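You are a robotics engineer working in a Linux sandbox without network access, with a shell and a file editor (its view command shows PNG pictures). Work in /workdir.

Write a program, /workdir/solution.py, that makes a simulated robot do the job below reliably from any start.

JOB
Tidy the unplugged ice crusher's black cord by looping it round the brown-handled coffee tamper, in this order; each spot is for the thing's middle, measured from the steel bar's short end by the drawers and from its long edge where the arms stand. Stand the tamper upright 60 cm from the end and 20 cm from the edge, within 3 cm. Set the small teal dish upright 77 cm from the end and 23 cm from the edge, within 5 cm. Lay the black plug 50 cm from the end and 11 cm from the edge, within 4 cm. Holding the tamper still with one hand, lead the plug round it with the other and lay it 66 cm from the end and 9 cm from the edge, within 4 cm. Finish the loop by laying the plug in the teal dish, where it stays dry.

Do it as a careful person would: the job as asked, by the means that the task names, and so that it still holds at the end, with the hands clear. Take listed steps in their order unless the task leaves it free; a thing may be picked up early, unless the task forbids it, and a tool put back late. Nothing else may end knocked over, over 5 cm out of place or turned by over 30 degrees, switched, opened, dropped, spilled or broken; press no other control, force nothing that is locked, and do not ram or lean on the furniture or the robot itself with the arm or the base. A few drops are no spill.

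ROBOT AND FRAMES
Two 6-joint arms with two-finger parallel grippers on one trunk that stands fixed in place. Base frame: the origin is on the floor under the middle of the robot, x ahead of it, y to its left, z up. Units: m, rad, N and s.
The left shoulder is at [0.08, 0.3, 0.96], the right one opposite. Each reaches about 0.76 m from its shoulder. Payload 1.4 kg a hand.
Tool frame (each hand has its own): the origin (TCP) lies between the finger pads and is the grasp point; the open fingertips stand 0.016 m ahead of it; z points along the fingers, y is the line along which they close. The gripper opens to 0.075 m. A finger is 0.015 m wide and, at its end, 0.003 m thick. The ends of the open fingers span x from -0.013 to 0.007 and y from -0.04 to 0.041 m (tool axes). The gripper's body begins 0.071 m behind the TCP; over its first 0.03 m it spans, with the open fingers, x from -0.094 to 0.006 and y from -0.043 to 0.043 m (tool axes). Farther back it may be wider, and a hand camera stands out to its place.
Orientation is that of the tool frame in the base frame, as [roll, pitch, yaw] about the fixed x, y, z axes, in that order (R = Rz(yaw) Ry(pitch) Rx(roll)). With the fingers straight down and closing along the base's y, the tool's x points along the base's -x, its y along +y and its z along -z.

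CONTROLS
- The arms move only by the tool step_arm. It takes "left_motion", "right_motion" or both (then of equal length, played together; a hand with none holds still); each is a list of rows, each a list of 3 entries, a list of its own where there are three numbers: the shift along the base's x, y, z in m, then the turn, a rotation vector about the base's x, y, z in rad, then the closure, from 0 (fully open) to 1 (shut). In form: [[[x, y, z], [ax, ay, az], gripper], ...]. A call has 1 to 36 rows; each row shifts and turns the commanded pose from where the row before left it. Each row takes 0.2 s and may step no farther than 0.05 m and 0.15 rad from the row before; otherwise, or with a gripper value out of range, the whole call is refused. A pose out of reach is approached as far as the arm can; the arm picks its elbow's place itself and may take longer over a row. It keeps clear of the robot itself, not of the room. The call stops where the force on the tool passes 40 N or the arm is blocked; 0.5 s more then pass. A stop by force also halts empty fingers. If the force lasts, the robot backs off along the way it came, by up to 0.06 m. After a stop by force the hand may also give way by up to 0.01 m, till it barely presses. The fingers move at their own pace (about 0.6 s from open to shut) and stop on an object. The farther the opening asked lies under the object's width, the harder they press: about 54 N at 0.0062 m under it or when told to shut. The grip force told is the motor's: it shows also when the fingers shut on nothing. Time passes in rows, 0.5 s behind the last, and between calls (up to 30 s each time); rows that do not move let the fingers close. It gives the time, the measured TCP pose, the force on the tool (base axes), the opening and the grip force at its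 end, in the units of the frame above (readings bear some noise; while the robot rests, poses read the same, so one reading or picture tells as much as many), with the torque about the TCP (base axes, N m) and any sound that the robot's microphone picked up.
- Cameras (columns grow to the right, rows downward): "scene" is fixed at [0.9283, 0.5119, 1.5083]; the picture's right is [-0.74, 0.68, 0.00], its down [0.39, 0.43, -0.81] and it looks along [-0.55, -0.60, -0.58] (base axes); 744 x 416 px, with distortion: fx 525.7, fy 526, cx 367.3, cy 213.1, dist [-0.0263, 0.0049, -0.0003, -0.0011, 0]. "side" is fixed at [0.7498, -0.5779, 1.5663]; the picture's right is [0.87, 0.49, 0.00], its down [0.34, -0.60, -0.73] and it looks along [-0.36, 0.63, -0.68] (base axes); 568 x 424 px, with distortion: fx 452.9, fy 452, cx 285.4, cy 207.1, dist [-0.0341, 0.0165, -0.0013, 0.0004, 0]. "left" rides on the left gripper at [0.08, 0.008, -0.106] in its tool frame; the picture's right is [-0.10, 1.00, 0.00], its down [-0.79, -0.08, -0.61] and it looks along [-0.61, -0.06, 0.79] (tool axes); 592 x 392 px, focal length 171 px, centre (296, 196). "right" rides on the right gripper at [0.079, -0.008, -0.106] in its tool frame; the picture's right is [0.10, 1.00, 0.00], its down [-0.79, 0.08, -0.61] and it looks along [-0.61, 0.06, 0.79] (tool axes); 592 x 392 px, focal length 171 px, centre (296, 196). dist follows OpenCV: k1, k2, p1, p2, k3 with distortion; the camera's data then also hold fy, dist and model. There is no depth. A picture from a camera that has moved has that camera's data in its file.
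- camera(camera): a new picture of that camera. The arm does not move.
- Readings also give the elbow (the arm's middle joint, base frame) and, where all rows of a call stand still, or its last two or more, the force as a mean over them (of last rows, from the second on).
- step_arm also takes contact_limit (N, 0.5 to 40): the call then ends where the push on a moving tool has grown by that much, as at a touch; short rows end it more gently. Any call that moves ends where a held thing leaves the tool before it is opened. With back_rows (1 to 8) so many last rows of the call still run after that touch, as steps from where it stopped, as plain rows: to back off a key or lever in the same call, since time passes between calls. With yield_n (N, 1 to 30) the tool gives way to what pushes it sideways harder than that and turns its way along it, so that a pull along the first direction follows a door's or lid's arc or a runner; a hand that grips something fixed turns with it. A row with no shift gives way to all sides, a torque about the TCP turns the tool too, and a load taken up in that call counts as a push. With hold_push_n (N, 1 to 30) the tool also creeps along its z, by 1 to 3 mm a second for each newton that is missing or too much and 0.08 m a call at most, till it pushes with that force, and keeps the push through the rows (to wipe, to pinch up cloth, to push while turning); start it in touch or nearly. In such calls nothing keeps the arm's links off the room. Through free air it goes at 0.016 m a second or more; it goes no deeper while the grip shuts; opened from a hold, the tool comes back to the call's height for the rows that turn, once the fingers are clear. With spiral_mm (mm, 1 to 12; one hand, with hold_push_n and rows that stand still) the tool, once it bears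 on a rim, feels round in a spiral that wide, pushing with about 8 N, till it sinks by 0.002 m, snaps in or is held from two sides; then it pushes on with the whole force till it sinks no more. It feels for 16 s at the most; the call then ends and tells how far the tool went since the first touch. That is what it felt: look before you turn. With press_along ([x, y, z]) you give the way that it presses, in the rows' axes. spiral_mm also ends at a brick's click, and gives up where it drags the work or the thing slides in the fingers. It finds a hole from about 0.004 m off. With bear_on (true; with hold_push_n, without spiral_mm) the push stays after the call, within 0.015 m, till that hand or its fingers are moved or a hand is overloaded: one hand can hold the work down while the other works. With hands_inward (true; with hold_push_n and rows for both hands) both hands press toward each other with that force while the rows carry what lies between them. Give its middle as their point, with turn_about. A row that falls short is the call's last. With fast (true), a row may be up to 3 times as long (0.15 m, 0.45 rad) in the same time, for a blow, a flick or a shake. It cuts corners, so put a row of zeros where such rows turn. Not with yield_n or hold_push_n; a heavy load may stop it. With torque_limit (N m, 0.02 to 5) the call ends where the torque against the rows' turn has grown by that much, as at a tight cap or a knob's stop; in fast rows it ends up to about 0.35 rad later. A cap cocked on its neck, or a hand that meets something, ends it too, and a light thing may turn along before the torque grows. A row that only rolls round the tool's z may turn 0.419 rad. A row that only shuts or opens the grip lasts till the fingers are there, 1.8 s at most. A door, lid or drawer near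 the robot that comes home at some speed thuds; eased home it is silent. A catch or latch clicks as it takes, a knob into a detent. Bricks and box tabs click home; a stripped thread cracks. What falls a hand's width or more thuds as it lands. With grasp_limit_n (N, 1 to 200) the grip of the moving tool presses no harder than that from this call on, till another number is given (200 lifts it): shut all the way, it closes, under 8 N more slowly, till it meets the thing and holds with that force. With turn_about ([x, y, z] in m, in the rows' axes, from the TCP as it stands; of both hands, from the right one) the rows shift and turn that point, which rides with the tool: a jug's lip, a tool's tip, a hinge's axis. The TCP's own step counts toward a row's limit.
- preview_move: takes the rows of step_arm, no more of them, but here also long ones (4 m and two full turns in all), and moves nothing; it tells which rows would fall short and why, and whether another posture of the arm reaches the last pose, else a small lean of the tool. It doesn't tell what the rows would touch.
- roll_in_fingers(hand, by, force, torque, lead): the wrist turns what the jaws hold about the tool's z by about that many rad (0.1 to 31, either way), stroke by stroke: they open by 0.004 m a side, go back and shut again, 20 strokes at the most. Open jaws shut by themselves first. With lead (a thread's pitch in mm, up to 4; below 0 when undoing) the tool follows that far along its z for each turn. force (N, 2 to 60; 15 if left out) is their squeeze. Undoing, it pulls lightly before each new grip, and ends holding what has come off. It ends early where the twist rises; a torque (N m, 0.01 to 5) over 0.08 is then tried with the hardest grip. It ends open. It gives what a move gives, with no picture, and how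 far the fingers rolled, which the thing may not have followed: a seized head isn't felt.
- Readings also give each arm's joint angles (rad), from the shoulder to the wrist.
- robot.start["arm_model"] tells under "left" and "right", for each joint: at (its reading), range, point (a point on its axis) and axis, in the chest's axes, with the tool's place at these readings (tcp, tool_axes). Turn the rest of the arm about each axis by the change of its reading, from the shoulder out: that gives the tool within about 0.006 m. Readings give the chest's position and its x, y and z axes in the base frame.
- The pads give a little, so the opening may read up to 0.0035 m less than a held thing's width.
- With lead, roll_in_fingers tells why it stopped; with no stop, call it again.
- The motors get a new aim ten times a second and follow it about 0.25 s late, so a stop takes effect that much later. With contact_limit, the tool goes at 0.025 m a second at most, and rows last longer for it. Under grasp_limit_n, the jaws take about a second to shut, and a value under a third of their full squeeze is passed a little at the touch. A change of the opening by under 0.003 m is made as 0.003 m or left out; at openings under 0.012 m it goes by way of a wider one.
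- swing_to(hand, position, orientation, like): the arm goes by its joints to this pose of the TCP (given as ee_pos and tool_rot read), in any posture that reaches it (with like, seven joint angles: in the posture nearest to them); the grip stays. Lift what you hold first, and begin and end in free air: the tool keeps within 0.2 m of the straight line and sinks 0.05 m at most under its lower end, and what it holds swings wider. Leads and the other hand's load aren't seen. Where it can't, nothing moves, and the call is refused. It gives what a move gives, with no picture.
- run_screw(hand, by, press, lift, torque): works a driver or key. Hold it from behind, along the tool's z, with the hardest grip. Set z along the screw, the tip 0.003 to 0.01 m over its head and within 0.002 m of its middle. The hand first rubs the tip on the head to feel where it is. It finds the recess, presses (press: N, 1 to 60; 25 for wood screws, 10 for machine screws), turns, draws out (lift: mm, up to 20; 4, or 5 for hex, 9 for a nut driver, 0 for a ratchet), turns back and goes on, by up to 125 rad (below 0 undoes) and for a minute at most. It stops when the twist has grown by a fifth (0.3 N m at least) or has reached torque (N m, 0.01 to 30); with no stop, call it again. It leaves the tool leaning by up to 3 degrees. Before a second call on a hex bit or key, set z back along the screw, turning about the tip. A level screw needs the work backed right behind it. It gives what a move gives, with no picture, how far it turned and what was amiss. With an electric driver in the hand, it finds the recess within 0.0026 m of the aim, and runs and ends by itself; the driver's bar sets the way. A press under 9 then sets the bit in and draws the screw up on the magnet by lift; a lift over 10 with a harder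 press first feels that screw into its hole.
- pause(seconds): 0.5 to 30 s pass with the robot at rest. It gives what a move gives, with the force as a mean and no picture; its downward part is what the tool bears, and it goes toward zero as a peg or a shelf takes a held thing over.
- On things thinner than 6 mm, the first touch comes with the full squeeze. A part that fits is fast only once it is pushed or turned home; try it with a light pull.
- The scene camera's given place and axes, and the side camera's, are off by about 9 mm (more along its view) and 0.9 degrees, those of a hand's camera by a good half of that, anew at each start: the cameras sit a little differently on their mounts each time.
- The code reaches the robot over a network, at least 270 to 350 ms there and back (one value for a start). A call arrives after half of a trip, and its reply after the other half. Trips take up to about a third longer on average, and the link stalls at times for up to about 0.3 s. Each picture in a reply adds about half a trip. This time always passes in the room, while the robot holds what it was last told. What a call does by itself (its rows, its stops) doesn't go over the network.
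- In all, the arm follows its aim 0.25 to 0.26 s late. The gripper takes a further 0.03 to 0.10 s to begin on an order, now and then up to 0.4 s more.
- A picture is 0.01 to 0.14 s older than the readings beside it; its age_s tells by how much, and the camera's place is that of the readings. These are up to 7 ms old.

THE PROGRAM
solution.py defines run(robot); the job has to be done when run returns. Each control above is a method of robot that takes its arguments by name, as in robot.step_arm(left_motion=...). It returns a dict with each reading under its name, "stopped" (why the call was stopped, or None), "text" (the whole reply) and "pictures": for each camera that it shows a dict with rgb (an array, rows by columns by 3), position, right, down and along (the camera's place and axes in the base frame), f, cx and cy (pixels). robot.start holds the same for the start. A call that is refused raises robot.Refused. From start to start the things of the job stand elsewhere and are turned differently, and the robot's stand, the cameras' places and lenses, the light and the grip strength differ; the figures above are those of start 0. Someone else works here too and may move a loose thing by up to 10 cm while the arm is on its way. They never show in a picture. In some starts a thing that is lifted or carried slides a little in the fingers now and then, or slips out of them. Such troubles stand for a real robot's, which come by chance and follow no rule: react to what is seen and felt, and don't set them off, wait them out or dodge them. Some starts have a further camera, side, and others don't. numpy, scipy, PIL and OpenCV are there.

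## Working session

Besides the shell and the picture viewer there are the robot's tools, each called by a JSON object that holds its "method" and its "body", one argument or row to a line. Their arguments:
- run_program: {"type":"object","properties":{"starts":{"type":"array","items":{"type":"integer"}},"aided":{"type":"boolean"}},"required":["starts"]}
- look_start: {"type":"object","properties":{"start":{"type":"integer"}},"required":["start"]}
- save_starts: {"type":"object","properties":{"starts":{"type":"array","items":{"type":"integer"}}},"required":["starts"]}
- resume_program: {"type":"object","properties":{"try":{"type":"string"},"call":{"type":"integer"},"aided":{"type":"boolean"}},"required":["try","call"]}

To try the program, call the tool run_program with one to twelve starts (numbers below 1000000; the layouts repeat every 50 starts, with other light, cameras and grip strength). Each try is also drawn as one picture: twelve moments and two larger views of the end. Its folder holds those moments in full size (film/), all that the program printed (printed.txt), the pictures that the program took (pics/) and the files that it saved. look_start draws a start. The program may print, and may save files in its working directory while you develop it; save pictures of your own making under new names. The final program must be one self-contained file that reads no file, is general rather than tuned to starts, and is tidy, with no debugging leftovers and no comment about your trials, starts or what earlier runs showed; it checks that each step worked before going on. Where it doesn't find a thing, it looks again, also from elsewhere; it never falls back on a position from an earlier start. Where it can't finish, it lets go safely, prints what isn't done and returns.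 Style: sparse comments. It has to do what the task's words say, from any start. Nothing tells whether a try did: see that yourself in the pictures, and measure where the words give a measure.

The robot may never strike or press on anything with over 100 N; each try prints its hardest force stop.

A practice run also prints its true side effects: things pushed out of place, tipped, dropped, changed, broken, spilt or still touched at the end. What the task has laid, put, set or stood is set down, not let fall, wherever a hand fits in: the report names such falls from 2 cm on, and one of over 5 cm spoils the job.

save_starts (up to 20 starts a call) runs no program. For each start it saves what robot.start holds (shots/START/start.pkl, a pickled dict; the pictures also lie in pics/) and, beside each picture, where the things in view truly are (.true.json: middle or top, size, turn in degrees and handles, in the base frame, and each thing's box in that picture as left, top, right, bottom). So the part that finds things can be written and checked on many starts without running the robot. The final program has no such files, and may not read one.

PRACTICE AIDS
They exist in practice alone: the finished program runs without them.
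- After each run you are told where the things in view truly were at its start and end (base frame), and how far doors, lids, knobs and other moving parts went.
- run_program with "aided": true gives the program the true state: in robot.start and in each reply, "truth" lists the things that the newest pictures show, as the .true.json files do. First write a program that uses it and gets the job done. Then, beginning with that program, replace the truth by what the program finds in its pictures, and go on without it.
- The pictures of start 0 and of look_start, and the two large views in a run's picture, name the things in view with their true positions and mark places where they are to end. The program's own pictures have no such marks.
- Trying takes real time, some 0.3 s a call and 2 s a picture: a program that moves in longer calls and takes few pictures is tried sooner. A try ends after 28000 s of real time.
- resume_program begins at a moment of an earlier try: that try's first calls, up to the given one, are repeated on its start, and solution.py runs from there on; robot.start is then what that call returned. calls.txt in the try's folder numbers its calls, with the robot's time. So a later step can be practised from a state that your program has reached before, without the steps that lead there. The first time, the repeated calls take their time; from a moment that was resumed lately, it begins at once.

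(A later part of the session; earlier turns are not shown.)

View /workdir/view/m.png

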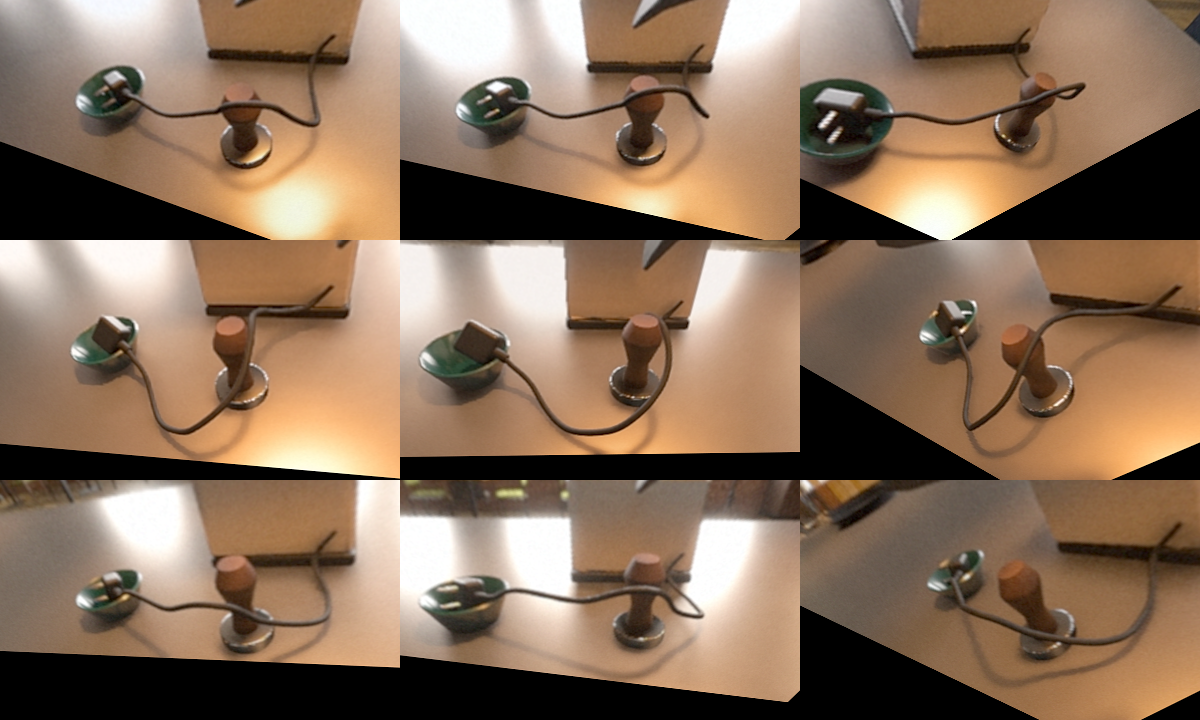

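```bash
cd /workdir; wc -l src/*.py; cat src/g_job.py
```

```text
    79 src/a_head.py
   109 src/b_world.py
   120 src/c_arm.py
   439 src/d_plan.py
   163 src/e_view.py
   519 src/f_eyes.py
   632 src/g_job.py
  2061 total


# ---------------------------------------------------------------- the job

TRAVEL, CARRY, CREEP = 0.035, 0.013, 0.008
# Places for the plug while the cord is made ready, well away from the job's spots.
HANDOVER, REST = (0.068, 0.75), (0.09, 0.58)
# Each thing's spot, how far from it the thing may be seen, and where it is aimed.
SPOTS = {"tamper": (TAMPER_SPOT, 0.018, TAMPER_SPOT), "dish": (DISH_SPOT, 0.034, (0.222, 0.778))}


class Job:
    def __init__(self, robot):
        self.rig = Rig(robot)
        self.left, self.right = self.arms = [self.rig.arms[side] for side in SIDES]
        self.world = World()
        self.things = self.world.things
        self.plan = Planner(self.world, self.rig.arms)
        self.eyes = Eyes(self.rig, self.plan)
        self.ready, self.done, self.stalls = False, 0, 0
        _J[0] = self  #DEV

    def go(self, arm, p, R):
        for _ in range(3):
            if not self.rig.follow(arm, self.plan.route(arm, p, R), TRAVEL):
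                return
        raise Trouble(f"the {arm.side} arm is blocked")

    def home(self, arm):
        pose = arm.outward(0.27, 10 if arm is self.left else -10, 1.1, 28)
        if np.linalg.norm(arm.pose[0] - pose[0]) > 0.04:
            self.go(arm, *pose)

    # ---- looking

    def survey(self):
        self.things.clear()
        self.world.cord = None
        for arm in self.arms:
            p, R = arm.pose
            self.rig.straight(arm, np.r_[p[:2], max(0.97, p[2])], R, TRAVEL, tries=1)
        for reach, swing, z, tilt in ((0.3, 0, 1.11, 30), (0.27, 10, 1.16, 34), (0.28, -8, 1.07, 24)):
            for arm in self.arms:
                self.go(arm, *arm.outward(reach, swing - 10 * (arm is self.left), z, tilt))
            views = [self.eyes.view(arm) for arm in self.arms]
            p, R = self.right.outward(reach + 0.13, swing - 28, z, tilt + 4)
            self.go(self.right, p, R @ yawed(np.radians(80)))
            missing = self.eyes.survey(views, self.eyes.view(self.right))
            if not missing:
                return
        if missing != "jigger":
            raise Trouble(f"the {missing} was not found")

    def view_of(self, arm, points, far, had=()):
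        self.go(arm, *self.eyes.vantage(arm, points, far, had))
        return self.eyes.view(arm)

    def find(self, arm, name, hauls=2):
        """Looks for a thing from where the hand is, then from one vantage after another."""
        views, at, may_haul = [self.eyes.view(arm)], self.things[name].at, name == "plug" and hauls
        for far, radius in ((0, 0.06), (0.22, 0.13), (0.24, 0.15), (0.33, 0.2), (0.4, 0.4), (0.45, 0.5), (0.36, 0.5)):
            wide = may_haul and far > 0.3
            if far:
                points = around(at, 0.3 * far, 0.03)
                edge = around(np.r_[self.world.lip + 0.03, at[1:]], 0.3 * far, 0.04)
                views.append(self.view_of(arm, np.vstack([points, edge]) if wide else points, far, views))
                if may_haul and self.haul_in(arm, self.eyes.overhanging(views[-2:])):
                    return self.find(arm, name, hauls - 1)
            if self.eyes.update(views[-2:], name, radius):
                return self.things[name]
            if wide and self.haul_in(arm, self.eyes.at_edge(views[-2:])):
                return self.find(arm, name, hauls - 1)
        raise Trouble(f"the {name} is not to be seen where it can be taken")

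    def inspect(self, arm, *by_way_of):
        """Finds the plug from above and traces the cord if it shows; gives the last view."""
        world, views = self.world, []
        looks = [(0.34, 0)] * (1 if "plug" in self.things else 2) + [(0.32, 0.13), (0.28, 0.2), (0.3, 0.3), (0.42, 0.5)]
        for far, radius in looks:
            plug = self.things.get("plug")
            ends = np.array([plug.at if plug else world.spot((0.12, 0.42)), np.r_[world.anchor[:2] - [0.05, 0], TOP]])
            points = [around(at, 0.08, 0.04) for at in (*np.linspace(*ends, 3), *map(world.spot, by_way_of))]
            points += [] if by_way_of else [around(ends[0] + 0.03 * UP, 0.1, 0.04)]
            views.append(self.view_of(arm, np.vstack(points), far, views))
            if radius and self.eyes.follow_cord(views[-3:], radius):
                break
            if radius and "plug" not in self.things and self.haul_in(arm, self.eyes.at_edge(views[-2:])):
                self.find(arm, "plug")
                return self.inspect(arm, *by_way_of)
        if "plug" not in self.things:
            raise Trouble("the plug was not found")
        SEE()  #DEV
        return views[-1]

    def looped(self, at):
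        """Whether the cord, as far as it was seen, goes round a place the right way."""
        if self.world.cord is not None: NOTE("wrap", np.degrees(self.world.wrapped(at)).round(), apart(self.world.cord, at).min().round(3))  #DEV
        return self.world.cord is None or self.world.wrapped(at) > 0

    def review(self, view):
        """Finds tamper and dish in a view, and looks more closely at one that isn't seen on its spot."""
        for name in SPOTS:
            if not self.eyes.update([view], name, 0.04) or self.misplaced(name):
                self.home(self.right)
                self.go(self.left, *self.eyes.vantage(self.left, around(self.things[name].at, 0.1, 0.03), 0.26))
                self.find(self.left, name)

    def check(self, arm):
        """Checks the loop, and puts tamper and dish back if they have left their spots."""
        self.review(self.inspect(arm, (0.2, 0.45), (0.17, 0.66)))
        self.home(self.right)
        if not self.looped(self.things["tamper"].at):
            self.ready, self.done = False, 0
            raise Trouble("the cord does not go round the tamper")
        for name in SPOTS:
            self.stand(name)

    def plug_in_dish(self):
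        points, views = np.vstack([around(self.things[name].at, 0.1, 0.04) for name in ("dish", "dish", "tamper")]), []
        for far in (0.3, 0.32, 0.28):
            views.append(self.view_of(self.left, points, far, views))
            if len(views) == 1:
                try:
                    self.review(views[0])
                except Trouble:
                    # A plug that falls on the rim tips the dish and holds it down.
                    if not self.haul_in(self.left, self.loop(self.left)):
                        raise
                    self.review(self.inspect(self.left))
                    break
            elif self.eyes.on_rim(views[-2:]):
                break
            elif self.eyes.in_dish(views[-2:]):
                return True
        return False

    # ---- handling

    def grip(self, arm, move, force=200):
        """Closes in on a move's first pose; backs off again if the fingers shut on nothing."""
        self.rig.fingers(arm, move.opening)
        self.rig.straight(arm, *backed_off(move.p[0], move.R[0], 0.03), tries=1)
        self.rig.straight(arm, move.p[0], move.R[0])
        self.rig.fingers(arm, 0, force)
        arm.held = move.held
        self.eyes.view(arm)  #DEV
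        if not arm.holds:
            print("missed", _TAG[0], arm.width)  #DEV
            self.release(arm, move.opening)
            return False
        move.p = move.p + arm.pose[0] - move.p[0]
        return True

    def take(self, arm, name, planner, force=200):
        """Grips a thing as the planner says, after a close look, and gives the planned move."""
        self.world.misses = []
        for attempt in range(8):
            thing = self.things[name]
            move = planner(thing)
            if move is None and self.world.cord is not None:
                self.world.cord = None
                move = planner(thing)
            if move is None:
                raise NoMove(f"the {arm.side} hand can't move the {name}")
            NOTE("plan", name, arm.side, move.cost, "tilt", np.degrees(np.arccos(-move.R[0, 2, 2])), "y", move.R[0, :, 1])  #DEV
            self.go(arm, *backed_off(move.p[0], move.R[0]))
            near = arm.pose[0]
            seen = self.find(arm, name)
            shift = seen.centre - thing.centre
            askew = abs((seen.axes[:, 1] - thing.axes[:, 1]) @ move.R[0, :, 1]) if name == "plug" else 0
            if np.linalg.norm(shift) > 0.016 or askew > 0.4 + 0.1 * attempt:
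                continue
            move.p[:2] += shift * [1, 1, 0]
            if np.linalg.norm(arm.pose[0] - near) > 0.01:
                self.go(arm, *backed_off(move.p[0], move.R[0]))
            if self.grip(arm, move, force):
                return move
            self.world.misses.append(move.R[0])
            self.find(arm, name)
        raise Trouble(f"the {name} could not be gripped")

    def withdraw(self, arm, rise):
        p, R = arm.pose
        points = np.array([p, backed_off(p, R)[0]]) + rise * UP
        self.rig.follow(arm, (points, np.array([arm.leant(points[0], R) if rise else R, arm.leant(points[1], R)])), CARRY)

    def release(self, arm, opening, rise=0.0):
        self.rig.fingers(arm, opening)
        self.withdraw(arm, rise)
        self.rig.fingers(arm, OPEN)

    def carry(self, arm, name, path):
        """Tells whether the thing came along to the path's end."""
        stopped = (self.rig.follow(arm, path, CARRY, wary=name == "plug")
                   or self.rig.straight(arm, path[0][-1], path[1][-1], tries=1))
        if stopped: print("carry", stopped[-30:])  #DEV
        return not stopped and arm.holds

    def put(self, arm, name, move, first=0, rise=0.0):
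        """Makes the rest of a move, or as much of it as goes, and sets the thing down."""
        last = len(move.p) - 1
        if first == 0:
            self.rig.straight(arm, move.p[1], move.R[1], tries=1)
        if arm.holds and self.carry(arm, name, move.part(first + 1, last - 1)):
            self.rig.straight(arm, move.p[last] - 0.002 * UP, move.R[last], CREEP, tries=2)
            self.leave(arm, name, move, last, rise)
        else:
            self.break_off(arm, name, move)

    def break_off(self, arm, name, move):
        """Ends a move early: what is still held goes back to the last free place on its way."""
        p, R = arm.pose
        last = (np.linalg.norm(move.p - p, axis=1) + 0.04 * np.linalg.norm(move.R - R, axis=(1, 2))).argmin()
        if arm.width > 0.002:
            back = max(k for k in range(last + 1) if k < 2 or self.world.free(self.things[name], move.track[k]))
            if back < last:
                self.rig.follow(arm, [part[::-1] for part in move.part(back, last - 1)], CARRY)
            last = back
            self.rig.straight(arm, np.r_[arm.pose[0][:2], move.p[last, 2] - move.track[last, 2] + TOP], arm.pose[1], CREEP, tries=2)
        self.leave(arm, name, move, last)

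    def leave(self, arm, name, move, index, rise=0.0):
        thing = self.things[name]
        SEE("down")  #DEV
        thing.at = np.r_[(move.track[index] + arm.pose[0] - move.p[index])[:2], TOP]
        if name == "plug":
            thing.twist += move.spins[index]
            self.world.cord = None
        self.release(arm, min(OPEN, arm.width + thing.release - thing.held), rise)

    def move(self, arm, name, planner):
        self.put(arm, name, self.take(arm, name, planner))
        return self.find(arm, name)

    def shift(self, name, goal):
        grasps = tamper_grasps if name == "tamper" else dish_grasps
        try:
            self.move(self.left, name, lambda thing: self.plan.transfer(self.left, thing, grasps(thing), goal))
        except NoMove:
            self.home(self.left)
            self.move(self.right, name, lambda thing: self.plan.transfer(self.right, thing, grasps(thing), goal))
            self.home(self.right)

    def row(self, plug, place, lift, wish, weight):
        """A point on the plug's way: where, how high, the turn to the cord's wished heading, and the weight of that wish."""
        return np.r_[self.world.spot(place) + lift * UP, np.radians(wish) - plug.twist, weight]

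    def leading(self, arm, *ways, floor=0.0, into=()):
        """A planner for the first of these ways that the arm can go."""
        def planner(plug):
            for way in ways:
                rows = [self.row(plug, *point) for point in way + [(way[-1][0], floor, *way[-1][2:])]]
                move = self.plan.lead(arm, plug, np.array([np.r_[plug.at, 0, 0], np.r_[plug.at[:2], rows[0][2], 0, 0]] + rows), into)
                if move:
                    return move
                NOTE("way fails")  #DEV
            return None
        return planner

    def haul_in(self, arm, cord):
        """Lifts a plug back from the bar's edge by its cord, if that was seen to run there; tells whether it was."""
        if cord is None:
            return False
        world = self.world
        bite = min(int(np.flatnonzero(cord[:, 0] > world.lip + 0.04)[-1]), LINKS - 3)
        at = np.r_[cord[bite, :2] + 0.07 * unit(cord[bite + 1] - cord[bite])[:2], TOP]
        tail = Thing("cord", at, middle=cord[bite], twist=winding(cord[:bite + 1]), bite=bite)
        along = np.clip(world.measures(at)[1], 0.55, 0.68)
        world.cord, world.misses, self.things["plug"] = cord, [], Thing("plug", at, twist=tail.twist)
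        move = self.leading(arm, *([((depth, along), 0.14, -60, 0.3)] for depth in (0.13, 0.09)), floor=0.03)(tail)
        print("haul", arm.side, move and move.cost)  #DEV
        if move:
            move.p[0, 2] -= 0.007 * (cord[bite, 2] < TOP + 0.012)
            self.go(arm, *backed_off(move.p[0], move.R[0]))
            if self.grip(arm, move):
                self.put(arm, "plug", move)
        world.cord = None
        return True

    # ---- making the cord ready

    def park_tamper(self):
        world, tamper = self.world, self.things["tamper"]
        places = world.spot((0, 0)) + grid(np.arange(0.08, 0.3, 0.02), np.arange(0.8, 1.1, 0.02), [0])
        cost = (apart(places, tamper.at) + 0.5 * apart(places, world.spot(TAMPER_SPOT))
                + 5 * np.maximum(0.13 - apart(places, self.things["dish"].at), 0)
                + 5 * np.maximum(0.19 - apart(places, world.spot(HANDOVER)), 0)
                + 5 * np.maximum(0.26 - apart(places, world.spot(TAMPER_SPOT)), 0)
                + 3 * np.maximum(apart(places, self.left.base) - 0.6, 0))
        for _ in range(4):
            if apart(self.things["tamper"].at, places[cost.argmin()]) > 0.04:
                self.shift("tamper", places[cost.argmin()])
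        self.home(self.left)

    def drawing(self, arm, plug):
        """Plans how to pinch the cord short of the plug and draw the plug out by it."""
        cord, moves = self.world.cord, []
        for bite in range(LINKS - 4, 10, -3) if cord is not None else ():
            tail = replace(plug, name="cord", twist=winding(cord[:bite + 1]), bite=bite)
            wish = np.clip(0, *np.degrees(tail.twist) + [-150, 60])
< truncated lines 310-327 >
....52), (-0.1, 0.56)], start + [(0.03, 0.52), (-0.07, 0.62), (-0.08, 0.68)]]
            else:
                ways = [[(0.04, 0.6)]]
            ways = [[(place, 0.025, most, 0.3) for place in way] + [(HANDOVER, 0.022, wish, 0.8)] for way in ways]
            return cheapest([self.leading(arm, *ways)(replace(plug, kink=0.04 * min(self.stalls, 2))), self.drawing(arm, plug)])
        return planner

    def stretching(self, plug):
        """Plans how the left hand pulls the cord out and gives it back, while the right one's fingertips press a bight into it."""
        anchor, rest, best = self.world.anchor, [(REST, 0.015, -60, 0.6)], (0.012, None)
        for direction in np.radians([163, 156, 149]):
            way = [(self.world.measures(anchor + (CORD + RELIEF) * heading(direction)), 0.02, -45, 1), ((0.13, 0.61), 0.02, -70, 0.6)]
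            move = self.leading(self.left, way + [((0.16, 0.57), 0.02, -70, 0.2)] + rest, way + rest,
                                [way[0], ((0.08, 0.6), 0.02, -70, 0.6)] + rest)(plug)
            if move is None:
                continue
            taut, bent = move.marks[2:4]
            index = np.r_[taut, taut, taut:bent + 1, bent]
            ends = (move.track + RELIEF * heading(plug.twist + move.spins))[index]
            span, near, far = apart(ends, anchor), 0.21, np.linspace(0.19, 0.18, len(index))
            angle = np.arccos(np.clip((near ** 2 + span ** 2 - far ** 2) / (2 * near * span), -1, 1))
            tips = anchor + near * heading(bearing(ends - anchor) + angle)
            tips[:2] = anchor + near * heading(bearing(ends[0] - anchor) - 0.35)
            tips[-1] += 0.05 * unit(unit(anchor - tips[-1]) + unit(ends[-1] - tips[-1]))
            tips[:, 2] = TOP + 0.07 * (np.arange(len(tips)) == 0)
            gap, move.poke = self.plan.poke(self.right, tips, (move.p[index], move.R[index]))
            if gap > 0.022:
                return move
            best = max(best, (gap, move), key=lambda option: option[0])
        return best[1]

    def hand_over(self):
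        for attempt in range(7):
            plug = self.things["plug"]
            unwound = abs(np.degrees(plug.twist) + 30) < 110 + 12 * attempt
            if unwound and self.world.measures(plug.at)[1] > 0.56 and self.stretching(plug):
                return
            TAG(f"hand{attempt}")  #DEV
            moves = {arm: self.unwinding(arm)(plug) for arm in (self.right, self.left)[:1 + (attempt > 0)]}
            arm = min(moves, key=lambda arm: moves[arm].cost if moves[arm] else np.inf)
            with suppress(NoMove):
                self.move(arm, "plug", self.unwinding(arm))
            if attempt and not moves[arm]:
                del self.things["plug"]
            self.inspect(arm)
            self.home(arm)
            self.stalls = (self.stalls + 1) * (apart(self.things["plug"].at, plug.at) < 0.05 and moves[arm] is not None)
        raise Trouble("the cord could not be unwound")

    def press_bight(self, move):
        """Sets the right hand's shut fingertips on the bar beyond the taut cord, and draws them across as the left gives way."""
        left, right, rig = self.left, self.right, self.rig
        p, R = move.poke
        aim = p[1] - 0.014 * UP
        rig.straight(right, p[1] + 0.025 * UP, R[1], tries=1)
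        rig.straight(right, aim, R[1], CREEP, tries=1)
        NOTE("over", right.pose[0][2] - aim[2])  #DEV
        rig.straight(right, right.pose[0] + max(right.pose[0][2] - aim[2] - 0.007, 0) * UP, R[1], CREEP, tries=1)
        p[:, 2] += right.pose[0][2] - p[1, 2]
        rig.together({right: (p[2:-1], R[2:-1]), left: move.part(*move.marks[2:4])}, 0.011)
        NOTE("lag", right.pose[0] - p[-2], left.pose[0] - move.p[move.marks[3]])  #DEV
        SEE("push")  #DEV
        loose = right.pose[0] + p[-1] - p[-2] + 0.012 * UP
        rig.straight(right, loose, right.leant(loose + 0.04 * UP, R[-1], 0.012), within=0.025, tries=2)
        self.withdraw(right, 0.04)

    def bend_cord(self):
        left, right, rig = self.left, self.right, self.rig
        move = self.take(left, "plug", self.stretching)
        reached = move.marks[2]
        move.p[reached] += 0.015 * unit((move.track[reached] - self.world.anchor) * [1, 1, 0])
        if not self.carry(left, "plug", move.part(1, reached)):
            self.break_off(left, "plug", move)
            return
        SEE("taut")  #DEV
        self.world.straightened = True
        plug = self.things.pop("plug")
        try:
            rig.fingers(right, 0, 10)
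            with suppress(Trouble):
                self.go(right, *(poses[0] for poses in move.poke))
                self.press_bight(move)
                reached = move.marks[3]
            self.home(right)
            rig.fingers(right, OPEN)
        finally:
            self.things["plug"] = plug
            self.put(left, "plug", move, reached)

    def match_arms(self, by_left, by_right):
        """Takes up the difference between the two hands' sightings of one thing."""
        offset = (by_left - by_right) * [0.4, 0.7, 0]
        NOTE("offset", offset)  #DEV
        if apart(by_left, by_right) < 0.022:
            self.left.offset += offset
            for name in SPOTS:
                self.things[name].at = self.things[name].at - offset

    def make_bight(self):
        """Lays the cord so that it passes the tamper's spot on the side toward the short end."""
        world, spot = self.world, self.world.spot(TAMPER_SPOT)
        for _ in range(5):
            self.hand_over()
            TAG("bend")  #DEV
            try:
                self.bend_cord()
            except NoMove:
                self.home(self.left)
                continue
            seen = self.find(self.left, "plug").at
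            self.home(self.left)
            self.inspect(self.right, (0.2, 0.4))
            self.home(self.right)
            if world.cord is None:
                if apart(seen, world.spot(REST)) < 0.05:
                    return
            elif self.looped(spot) and apart(world.cord, spot).min() > 0.04:
                return self.match_arms(seen, self.things["plug"].at)
        raise Trouble("the cord could not be laid round the tamper's spot")

    # ---- the steps

    def misplaced(self, name):
        return apart(self.things[name].at, self.world.spot(SPOTS[name][0])) > SPOTS[name][1]

    def stand(self, name):
        for _ in range(5):
            if not self.misplaced(name):
                return
            self.shift(name, self.world.spot(SPOTS[name][2]))
        raise Trouble(f"the {name} is not on its spot")

    def miss(self, spot):
        return self.world.measures(self.things["plug"].at) - spot

    def lay_at(self, spot, aim, ways):
        """Lays the plug with the right hand, and again while it isn't seen on the spot."""
        with suppress(NoMove):
            for attempt in range(4):
                self.move(self.right, "plug", self.leading(self.right, *ways(aim)))
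                miss = self.miss(spot)
                SEE()  #DEV
                if np.linalg.norm(miss) < 0.024 + 0.003 * attempt:
                    return
                aim = aim - np.clip(0.5 * miss, -0.02, 0.02) * (np.linalg.norm(miss) < 0.07)

    def lay_first(self):
        def ways(aim):
            return [[(over, 0.015, -50, 0.05), (aim, 0.012, -50, 0.3)] for over in ((0.225, 0.435), (0.2, 0.44), (0.16, 0.46))]
        self.home(self.left)
        self.lay_at(FIRST_SPOT, np.array([0.115, 0.495]), ways)
        if np.linalg.norm(self.miss(FIRST_SPOT)) > 0.033:
            raise Trouble("the plug could not be laid on its first spot")
        self.check(self.right)

    def hold_tamper(self, aims):
        """Takes hold of the tamper; gives the first aim for the plug at which both hands have room."""
        chosen = None

        def planner(tamper):
            nonlocal chosen
            if self.misplaced("tamper"):
                return None
            holds = [(self.plan.hold(self.left, tamper, self.right, self.row(self.things["plug"], aim, 0, -65, 1.5)), aim, rank)
                     for rank, aim in enumerate(aims)]
            hold, chosen, _ = min((h for h in holds if h[0]), key=lambda h: h[0].cost + 1.2 * h[2], default=(None,) * 3)
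            return hold

        for _ in range(3):
            self.stand("tamper")
            try:
                self.take(self.left, "tamper", planner, 20)
                return np.array(chosen)
            except NoMove:
                continue
        raise Trouble("the tamper could not be held")

    def lead_round(self):
        def ways(aim):
            start = [((0.085, 0.58), 0.012, -60, 0.1)] * int(self.world.measures(self.things["plug"].at)[1] < 0.56)
            return [start + detour + [(end, 0.012, -65, 0.5)] for end in (aim, *aims[aims[:, 1] < aim[1] - 0.005])
                    for detour in ([(end + (-0.05, 0.01), 0.012, -60, 0.1)], [])]
        aims = np.array([(0.078, 0.664), (0.07, 0.653), (0.072, 0.64)])
        for _ in range(3):
            aim = self.hold_tamper(aims)
            NOTE("aim", aim)  #DEV
            self.lay_at(SECOND_SPOT, aim, ways)
            self.home(self.right)
            self.release(self.left, OPEN)
            self.check(self.left)
            miss = self.miss(SECOND_SPOT)
            if np.linalg.norm(miss) < 0.032:
                return
            aims -= np.clip(0.5 * miss, -0.015, 0.015) * (np.linalg.norm(miss) < 0.07)
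            self.lay_first()
        raise Trouble("the plug could not be laid on its second spot")

    def loop(self, arm):
        """The cord's course to the dish, if it shows."""
        points = np.vstack([around(self.things["tamper"].at + (0.03, along, 0.05), 0.08, 0.04) for along in (-0.06, 0, 0.11)])
        views = []
        self.home(self.left if arm is self.right else self.right)
        for far in (0.3, 0.28, 0.32):
            views.append(self.view_of(arm, points, far, views))
        self.eyes.follow_loop(views)
        return self.world.cord

    def loop_is_low(self):
        """Tells whether the finished loop lies round the tamper below its top, as far as it shows."""
        tamper = self.things["tamper"]
        for arm in (self.right, self.left):
            cord = self.loop(arm)
            if cord is not None:
                gaps = apart(cord, tamper.at)
                height = cord[gaps < gaps.min() + 0.03, 2].mean() - TOP
                print("loop", arm.side, round(1000 * height), round(1000 * (cord[:, 2].max() - TOP)), round(np.degrees(self.world.wrapped(tamper.at))), round(1000 * gaps.min()), _TRUTH and round(1000 * (_TRUTH["ice crusher cord"]["centre"][2] - TOP)))  #DEV
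                return height < 0.9 * tamper.height if gaps.min() < 0.012 else self.looped(tamper.at)
        return True

    def dress(self):
        """Pinches the cord's middle, lifts it over the tamper if need be, and lays it by the tamper's waist."""
        cord, tamper, moves = self.world.cord, self.things["tamper"], []
        for arm in self.arms:
            self.home(arm)
        for shift in range(-3, 5):
            bite, side = LINKS // 2 + shift, np.radians(192 - 13 * shift)
            at, place = cord[bite], tamper.at + 0.055 * heading(side)
            spin = wrap(side - np.pi / 2 - bearing(cord[bite + 1] - cord[bite - 1]))
            top = max(at[2], TOP + (0.04 if self.world.wrapped(tamper.at) > 0 else tamper.height + 0.025))
            way = np.array([[*at, 0, 0], [*at[:2], top, 0, 0]] + [[*place[:2], z, spin, 0.3] for z in (top, TOP + 0.04, TOP + 0.034)])
            for arm in self.arms:
                move = self.plan.lead(arm, Thing("cord", at, middle=at, twist=0.0, bite=bite), way)
                if move:
                    moves.append((move.cost + 2 * abs(shift + 0.5), arm, move))
                    NOTE("dress", arm.side, bite, move.cost, moves[-1][0])  #DEV
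        if moves:
            _, arm, move = min(moves, key=lambda option: option[0])
            self.go(arm, *backed_off(move.p[0], move.R[0]))
            if self.grip(arm, move):
                self.carry(arm, "plug", move.part(1, len(move.p)))
                SEE("pinch")  #DEV
                self.release(arm, move.opening)
            self.home(arm)
            SEE("dressed")  #DEV

    def lay_in_dish(self):
        def planner(plug):
            way = [((0.15, 0.75), 0.045, -90, 0.2), (self.world.measures(self.things["dish"].at), 0.045, -115, 1.5)]
            return self.leading(self.left, way, way[1:], floor=DISH_FLOOR + 0.008, into=("dish",))(plug)
        for _ in range(5):
            if "plug" in self.things:
                self.put(self.left, "plug", self.take(self.left, "plug", planner), rise=0.025)
            inside = self.plug_in_dish()
            SEE()  #DEV
            if inside:
                self.things.pop("plug", None)
            else:
                self.inspect(self.left)
            if inside and not any(map(self.misplaced, SPOTS)):
                return
            for name in SPOTS:
                self.stand(name)
        raise Trouble("the plug is not in the dish")

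    def finish_loop(self):
        for attempt in range(4):
            if attempt:
                self.dress()
            self.lay_in_dish()
            if self.loop_is_low():
                return
        print("Not done: the plug lies in the dish, but the cord does not stay low round the tamper")

    def attempt(self, arm):
        """Looks at everything afresh, and goes on from the first step that isn't done."""
        steps = [lambda: self.stand("tamper"), lambda: self.stand("dish"), self.lay_first, self.lead_round, self.finish_loop]
        last_seen = [self.world.measures(self.things["plug"].at)] if "plug" in self.things else []
        self.survey()
        if self.done < 4:
            TAG("start")  #DEV
            self.inspect(arm, *last_seen)
        for arm in self.arms:
            self.home(arm)
        if not self.ready:
            TAG("park")  #DEV
            self.park_tamper()
            self.make_bight()
            self.ready = True
        for step in steps[self.done:]:
            TAG(("tamper", "dish", "S3", "S4", "S5")[self.done])  #DEV
            step()
            self.done += 1

    def stand_clear(self):
        for arm in self.arms:
            if arm.closure > 0:
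                self.release(arm, OPEN)
        for arm in self.arms:
            self.home(arm)


STEPS = ("stand the tamper", "set the dish", "lay the plug on its first spot", "lead it round the tamper", "lay it in the dish")


def run(robot):
    job = Job(robot)
    for arm in (job.right, job.left, job.right):
        for part in (lambda: job.attempt(arm), job.stand_clear):
            try:
                part()
            except (Trouble, robot.Refused) as trouble:
                print("Stopped:", trouble)
        if job.done == len(STEPS):
            return
    print("Not done:", "; ".join(STEPS[job.done:]))
```

```bash
cd /workdir; sed -n 305,330p src/g_job.py; cat src/f_eyes.py | sed -n 1,260p
```

```text
                NOTE("bite", bite, move.cost)  #DEV
                moves.append(move)
        return cheapest(moves)

    def unwinding(self, arm):
        """A planner that pulls the cord out, turns the plug against its curl and lays it between the arms."""
        def planner(plug):
            twist, (depth, along) = np.degrees(plug.twist), self.world.measures(plug.at)
            most, wish = (max(twist - 230, -60), max(twist - 170, 0 if twist > 40 else -30)) if twist > -30 else (max(twist, -30),) * 2
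            if along > 0.58:
                ways = [[(-0.08, 0.66 if arm is self.left else 0.58)] * 2, [(-0.06, 0.7)] * 2]
            elif twist > 40:
                start = [(0.14, 0.41)] * int(depth > 0.2 and twist > 200)
                ways = [start + [(0.02, 0.47), (-0.1, 0.52), (-0.1, 0.56)], start + [(0.03, 0.52), (-0.07, 0.62), (-0.08, 0.68)]]
            else:
                ways = [[(0.04, 0.6)]]
            ways = [[(place, 0.025, most, 0.3) for place in way] + [(HANDOVER, 0.022, wish, 0.8)] for way in ways]
            return cheapest([self.leading(arm, *ways)(replace(plug, kink=0.04 * min(self.stalls, 2))), self.drawing(arm, plug)])
        return planner

    def stretching(self, plug):
        """Plans how the left hand pulls the cord out and gives it back, while the right one's fingertips press a bight into it."""
        anchor, rest, best = self.world.anchor, [(REST, 0.015, -60, 0.6)], (0.012, None)
        for direction in np.radians([163, 156, 149]):
            way = [(self.world.measures(anchor + (CORD + RELIEF) * heading(direction)), 0.02, -45, 1), ((0.13, 0.61), 0.02, -70, 0.6)]
            move = self.leading(self.left, way + [((0.16, 0.57), 0.02, -70, 0.2)] + rest, way + rest,


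# ---------------------------------------------------------------- finding things

def lathe(*profile):
    ring = heading(np.radians(np.arange(0, 360, 15)))
    rings = [(radius * ring + z * UP) / 1000 for z, radius in profile]
    return [np.vstack(pair) for pair in zip(rings, rings[1:])]


# The outlines of each round thing, as heights and radii in mm.
SHAPES = {"tamper": [lathe((13, 13), (40, 10), (69, 18.6), (88, 11)), lathe((0, 27.5), (13, 27.5))],
          "dish": [lathe((0, 29), (36, 45)), lathe((35.9, 45), (36, 45))],
          "jigger": [lathe((0, 21.5), (31, 12), (86, 24))]}
# How much redder than the top round it each one shows.
TINTS = {"tamper": (-0.3, 0.3), "dish": (-1.0, -0.15), "jigger": (0.25, 1.0)}
PLUG_BOX, PLUG_BEVEL = np.array([0.0143, 0.0164, 0.0086]), 0.003
PLUG_TURNS = Rotation.from_euler("ZXY", grid(np.arange(0, 360, 30), [-80, -55, -28, 0, 25], np.arange(0, 360, 30)), degrees=True).as_matrix()
# The straight edges of the crusher, from the middle of its front's foot.
CRUSHER_EDGES = np.array([[(0, -85, z), (0, 85, z)] for z in (2, 16, 150, 230)]
                         + [[(0, y, z), (0, y, z + 120)] for y in (-89, 89) for z in (20, 160)]
                         + [[(5, y, z), (190, y, z)] for y in (-90, 90) for z in (2, 14)]) / 1000


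def around(at, radius, step):
    places = at + grid(*[np.arange(-radius, radius + step / 2, step)] * 2, [0])
    return places[apart(places, at) < radius + step]


def bar_edge(view, edges, starts, along):
    """The last of these parallel lines on the bar's top that is an edge."""
    fit, clear = view.straightness(starts[:, None] + np.linspace(0, 1, 120)[:, None] * along, edges)
    fit = (fit * clear).sum(1) / np.maximum(clear.sum(1), 40)
    peaks = np.flatnonzero((fit == ndimage.maximum_filter1d(fit, 7)) & (fit > np.maximum(0.7 * ndimage.maximum_filter1d(fit, 61), 0.31)))
    return starts[max(peaks[peaks > peaks[-1] - 9], key=fit.__getitem__)] if len(peaks) else None


def find_crusher(views, places):
    points = np.linspace(CRUSHER_EDGES[:, 0], CRUSHER_EDGES[:, 1], 10, axis=1)

    def scores(places, yaw, fields):
        fits = [view.straightness(places[:, None, None] + points @ yawed(yaw).T, edges) for view, edges in zip(views, fields)]
        return sum((fit * clear).sum((1, 2)) for fit, clear in fits) / (sum(clear.sum((1, 2)) for _, clear in fits) + 40)

    near = around(places[scores(places, 0.0, [view.blurred(1.2) for view in views]).argmax()], 0.015, 0.002)
    fits = np.array([scores(near, yaw, [view.edges for view in views]) for yaw in np.radians(np.arange(-12, 13, 2))])
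    return near[fits.max(0).argmax()], fits.max()


class Outline:
    """A shape's outlines in a view, pinned at its distance so that they can be tried at places near by."""

    def __init__(self, view, shape, at, axes=np.eye(3), count=72):
        shape = [[part @ axes.T + at for part in parts] for parts in shape]
        pixels, normals, lengths = zip(*(view.outline(parts, count // (1 + k)) for k, parts in enumerate(shape)))
        normals, middle = np.vstack(normals), np.concatenate(shape[0]).mean(0) - view.origin
        rays = view.rays(np.vstack(pixels) - 0.35 * normals)
        self.view, self.features = view, np.hstack([0.6 * doubled(normals), 0.4 * normals])
        self.points = view.origin + rays * (middle @ middle / (rays @ middle))[:, None] - at
        self.length = lengths[0] / view.scale(at)

    def fit(self, places, edges):
        pixels = self.view.project(places[:, None] + self.points)
        clear = self.view.sample(self.view.clear, pixels)
        fit = np.einsum("pnk,nk->pn", self.view.sample(edges, pixels), self.features)
        return (fit * clear).sum(1) / np.maximum(clear.sum(1), 0.85 * len(self.points))


def sighted(view, at, across, deep, count):
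    """Places round a point, spread across the line of sight and along it."""
    ray = unit(at - view.origin)
    side = unit(np.cross(ray, view.axes[1]))
    steps = grid(*[np.linspace(-across, across, count)] * 2, [-deep, 0, deep])
    return at + steps @ np.array([side, np.cross(ray, side), ray])


def redness(view, points):
    shade = view.sample(view.shade, view.project(points))
    return np.median(shade[:, 0] - shade[:, 1])


def find_round(view, name, places, step):
    """The best fit of a round thing's shape and colour at these places."""
    soft, scores = view.blurred(np.clip(0.002 * view.scale(places.mean(0)), 1, 2.5)), np.zeros(len(places))
    cells = np.floor(places / (14 * step)) @ [1, 1000, 0]
    for cell in np.unique(cells):
        inside = cells == cell
        scores[inside] = Outline(view, SHAPES[name], places[inside].mean(0), count=48).fit(places[inside], soft)
    found = []
    for _ in range(5):
        at = places[scores.argmax()]
        scores[apart(places, at) < 0.02] = -1
        for across, edges in ((0.005, soft), (0.002, soft), (0.002, view.edges), (0.001, view.edges)):
            near = sighted(view, at, across, 1.5 * across, 7)
            fit = Outline(view, SHAPES[name], at).fit(near, edges) - 0.012 * ((near[:, 2] - TOP) / 0.003) ** 2
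            at = near[fit.argmax()]
        ring = heading(np.radians(np.arange(0, 360, 20)))
        inner = 0.03 * ring + 0.034 * UP if name == "dish" else np.outer(np.linspace(0.04, 0.075, 9), UP)
        tint = redness(view, at + inner) - redness(view, at + 0.075 * ring)
        found.append((fit.max() - max(TINTS[name][0] - tint, tint - TINTS[name][1], 0), at))
    return max(found, key=lambda option: option[0])


class PlugModel:
    """The plug as rods: its body's bevelled edges, its pins, and the sleeve and cord that leave along -y."""

    def __init__(self):
        rods = []
        for along in range(3):
            for signs in grid([-1, 1], [-1, 1]):
                faces = np.delete(np.eye(3), along, 0) * signs[:, None]
                rods.append((faces.sum(0) * PLUG_BOX, np.eye(3)[along], PLUG_BOX[along] + 0.001, PLUG_BEVEL, faces, 4, 1, 1))
        for side in (-1, 1):
            faces = np.zeros((2, 3))
            rods += [((x, 0, -0.022), side * UP, 0.009, 0.002, faces, 3, 1, 0) for x in (-0.0095, 0.0095)]
            rods += [((0, y, 0), (0, side, 0), 0.006, radius, faces, 2, 1, 1) for y, radius in ((-0.027, 0.0052), (-0.04, 0.0035))]
        points = [(middle + np.multiply(along, half * (2 * k + 1 - count) / count), along, radius, faces, weight * 2 * half / count, dark)
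                  for middle, along, half, radius, faces, count, weight, dark in rods for k in range(count)]
        self.points, self.along, self.radii, self.faces, self.weights, self.dark = map(np.array, zip(*points))
        self.body = self.faces.any((1, 2))

    @staticmethod
    def height(axes):
        """The height of its middle when it rests in these attitudes."""
        up = axes[..., 2, :]
        return np.maximum(np.abs(up) @ PLUG_BOX + PLUG_BEVEL, 0.031 * up[..., 2] + 0.0105 * np.abs(up[..., 0]))

    def template(self, view, middles, axes):
        """Pixels on its edges in these poses, what the picture should show there, and their weights."""
        rays = unit(self.points - np.einsum("hij,hi->hj", axes, view.origin - middles)[:, None])
        normals = np.cross(self.along, rays)
        seen = np.linalg.norm(normals, axis=-1)
        outward = self.faces.sum(1)
        normals *= np.where((normals * outward).sum(-1) < 0, -1, 1)[..., None] / np.maximum(seen, 1e-6)[..., None]
        facing = (np.einsum("nfk,hnk->hnf", self.faces, rays) < 0).sum(-1)
        points = self.points + np.where((facing == 2)[..., None], 0.7 * outward, normals) * self.radii[:, None]
        ends = (np.array([-1, 1])[:, None, None, None] * (PLUG_BOX + 0.002) - points) / np.where(rays == 0, 1e-9, rays)
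        enters, leaves = ends.min(0).max(-1), ends.max(0).min(-1)
        shown = np.where(self.body, facing == 1, enters > leaves) * 1.0
        inner = np.where(self.body, 0.45 * (facing == 2), 0.6 * ((enters < leaves) & (enters > 0)))
        placed = middles[:, None] + points @ axes.transpose(0, 2, 1)
        pixels = view.project(placed)
        across = unit((view.project(placed + 0.001 * self.along @ axes.transpose(0, 2, 1)) - pixels)[..., ::-1] * [-1, 1])
        across *= np.sign((across * (view.project(placed + 0.001 * normals @ axes.transpose(0, 2, 1)) - pixels)).sum(-1))[..., None]
        dark, weights = (0.4 * shown * self.dark)[..., None], self.weights * seen * (shown + inner)
        weights /= weights.sum(1, keepdims=True) ** 0.5 * 0.2 ** 0.5
        return pixels - 1.1 * dark * across, np.concatenate([(1 - dark) * doubled(across), dark * across], -1) * weights[..., None]


PLUG = PlugModel()


def blobs(view, edges, centres):
    """How much the picture shows a dark spot of the plug's size at these points."""
    sight = unit(centres - view.origin)
    side = unit(np.cross(sight, view.axes[1]))
    ring = heading(np.radians(np.arange(0, 360, 18)))[:, :2] @ np.stack([side, np.cross(sight, side)], 1)
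    spokes = view.project(centres[:, None, None] + np.linspace(0.012, 0.028, 7)[:, None, None] * ring[:, None])
    uphill = (view.sample(edges, spokes)[..., 2:] * unit(spokes[:, -1:] - spokes[:, :1])).sum(-1).max(1)
    return np.sqrt(np.maximum(uphill, 0)).mean(1)


def rough_poses(view, edges, centre, floor):
    """For each of the plug's attitudes, its best middle near the line of sight to a point, and the fit there."""
    pixels, features = PLUG.template(view, np.tile(centre, (len(PLUG_TURNS), 1)), PLUG_TURNS)
    rays = sighted(view, centre, 0.009, 0, 7)[::3] - view.origin
    stretch = np.clip((floor + PLUG.height(PLUG_TURNS)[:, None] - view.origin[2]) / np.minimum(rays[:, 2], -0.01), 0.7, 1.5)
    pixels = view.project(view.origin + rays)[:, None] + (pixels - view.project(centre))[:, None] / stretch[..., None, None]
    fits = np.einsum("hsnk,hnk->hs", view.sample(edges, pixels), features)
    pick = fits.argmax(1)
    return view.origin + stretch[np.arange(len(pick)), pick, None] * rays[pick], fits.max(1)


def find_plug(views, places, lip, twist):
    """The best fit of the plug near these places in all views together: its score, its middle and its axes."""
    centres, floor = places + 0.025 * UP, places[0, 2]
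    soft = [view.blurred(np.clip(0.0016 * view.scale(centres.mean(0)), 0.8, 2.5)) for view in views]
    sharp = [view.blurred(0.5) for view in views]
    clear = [cv2.GaussianBlur(view.clear, (0, 0), 0.014 * view.scale(centres.mean(0))) for view in views]

    def pooled(values, middles):
        shown = np.array([view.sample(share, view.project(middles)) for view, share in zip(views, clear)])
        return sum(values) / np.maximum(shown.sum(0), min(len(views), 1.25)) - 0.15 * (1 - shown.max(0)) * (len(views) > 1)

    def likely(middles, axes):
        gap = (middles[:, 2] - PLUG.height(axes) - floor) / (0.012 if floor > TOP else 0.003)
        odds = -0.022 * np.log1p(gap ** 2) - 0.004 * np.minimum(gap, 0) ** 2 + 0.05 * (np.clip(axes[:, 2, 2], -0.2, 0.7) - 0.7)
        odds -= 0.1 * np.clip((lip + 0.012 - middles[:, 0]) / 0.015, 0, 1)
        return odds if twist is None else odds - 0.012 * np.minimum(wrap(bearing(-axes[..., 1]) - twist) ** 2 / 0.3, 4)

    def score(middles, axes, fields):
        templates = [PLUG.template(view, middles, axes) for view in views]
        fits = [(view.sample(edges, pixels) * features).sum((1, 2)) for view, edges, (pixels, features) in zip(views, fields, templates)]
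        return pooled(fits, middles) + likely(middles, axes)

    spots = pooled([blobs(view, edges, centres) for view, edges in zip(views, soft)], centres)
    sight = unit(centres - views[-1].origin) * np.linalg.norm(centres.mean(0) - views[-1].origin)
    tries, best = [], spots.max()
    while len(tries) < 4 + min(len(places) // 1200, 8) and spots.max() >= 0.7 * best:
        tries.append(centres[spots.argmax()])
        spots[np.linalg.norm(sight - sight[spots.argmax()], axis=1) < 0.016] = -1
    options = []
    for centre in tries:
        poses = []
        for view, edges in zip(views, soft):
            middles, fits = rough_poses(view, edges, centre, floor)
            order = np.argsort(-fits - likely(middles, PLUG_TURNS))[:40]
            poses.append((middles[order], PLUG_TURNS[order]))
        middles, axes = map(np.concatenate, zip(*poses))
        order = np.argsort(-score(middles, axes, soft))[:max(48 // len(tries), 8)]
        options.append((middles[order], axes[order]))
    middles, axes = map(np.concatenate, zip(*options))
    scores, rng = np.zeros(len(axes)), np.random.default_rng(0)
    for keep, spread, fields in ((len(axes), 1.0, soft), (20, 0.7, soft), (10, 0.5, sharp), (4, 0.25, sharp)):
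        order = np.argsort(-scores)[:keep]
        middles, axes = middles[order], axes[order]
        for _ in range(5):
            steps = spread * rng.normal(size=(keep, 30, 7)) * (rng.random((keep, 30, 7)) < 0.5) * (np.arange(30) > 0)[:, None]
            deeper = 0.04 * steps[..., 3:4] * (middles - views[rng.integers(len(views))].origin)[:, None]
            tried = (middles[:, None] + 0.0015 * steps[..., :3] + deeper).reshape(-1, 3)
            turned = (turn(0.15 * steps[..., 4:]) @ axes[:, None]).reshape(-1, 3, 3)
            fits = score(tried, turned, fields)
            pick = fits.reshape(keep, 30).argmax(1) + 30 * np.arange(keep)
            scores, middles, axes = fits[pick], tried[pick], turned[pick]
    return scores.max(), middles[scores.argmax()], axes[scores.argmax()]


def darker(view, points, along):
    """How much these points look like a dark cord that runs this way, from about 0 to 1."""
    across = np.cross(along, unit(points - view.origin))
    pixels = view.project(points)
    aside = view.project(points + 0.0065 * unit(across)) - pixels
    aside *= np.maximum(2.6 / np.maximum(np.linalg.norm(aside, axis=-1, keepdims=True), 0.1), 1)
    middle, *sides = view.sample(view.shade[..., 1], np.array([pixels, pixels + aside, pixels - aside]))
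    depth, clear = np.minimum(*sides) - middle, view.sample(view.clear, pixels)
    seen = np.maximum(depth / (np.abs(depth) + 0.1), -0.2) * np.minimum(1.4 * np.linalg.norm(across, axis=-1), 1)
    return clear * seen + (1 - clear) * 0.25


def grow_cord(views, anchor, points, ways, scores, outlook):
    """The likeliest chain of links from any of these beginnings, back to front; `outlook` rates where a link leads."""
    step, bends = CORD / LINKS, grid([-0.55, -0.33, -0.15, 0, 0.15, 0.33, 0.55], [-0.55, -0.25, 0, 0.25, 0.55])
    history = [(np.zeros(len(ways), int), points)]
    for left in step * np.arange(LINKS)[::-1]:
        side = unit(np.cross(UP, ways + 1e-6))
        turned = unit(ways[:, None] + bends @ np.stack([side, np.cross(ways, side)], 1))
        turned[..., 2] = np.maximum(turned[..., 2], np.minimum(TOP + 0.0035 - points[:, 2:], 0) / step)
        came, turned = np.repeat(np.arange(len(ways)), len(bends)), unit(turned.reshape(-1, 3))
        ends = points[came] + step * turned
        gains = np.mean([darker(view, ends - share * step * turned, turned) for view in views for share in (0, 0.5)], 0)
        gains = np.minimum(gains, np.where((ends[:, 0] > anchor[0] - 0.012) & (np.abs(ends[:, 1] - anchor[1] - 0.07) < 0.09), 0.2, 1))
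        scores = scores[came] + gains - 0.6 * ((turned - ways[came]) ** 2).sum(1) - 0.5 * np.minimum(ends[:, 2] - TOP, 0.08)
        order = np.argsort(-scores - outlook(ends, turned, left))[:12000]
        cells = np.round(np.c_[ends[order] / [0.004, 0.004, 0.008], 3 * turned[order]]) @ (211.0 ** np.arange(6))
        order = order[np.sort(np.unique(cells, return_index=True)[1])[:2000]]
        points, ways, scores = ends[order], turned[order], scores[order]
        history.append((came[order], points))
    k, course = 0, []
    for came, points in reversed(history):
        course.append(points[k])
```

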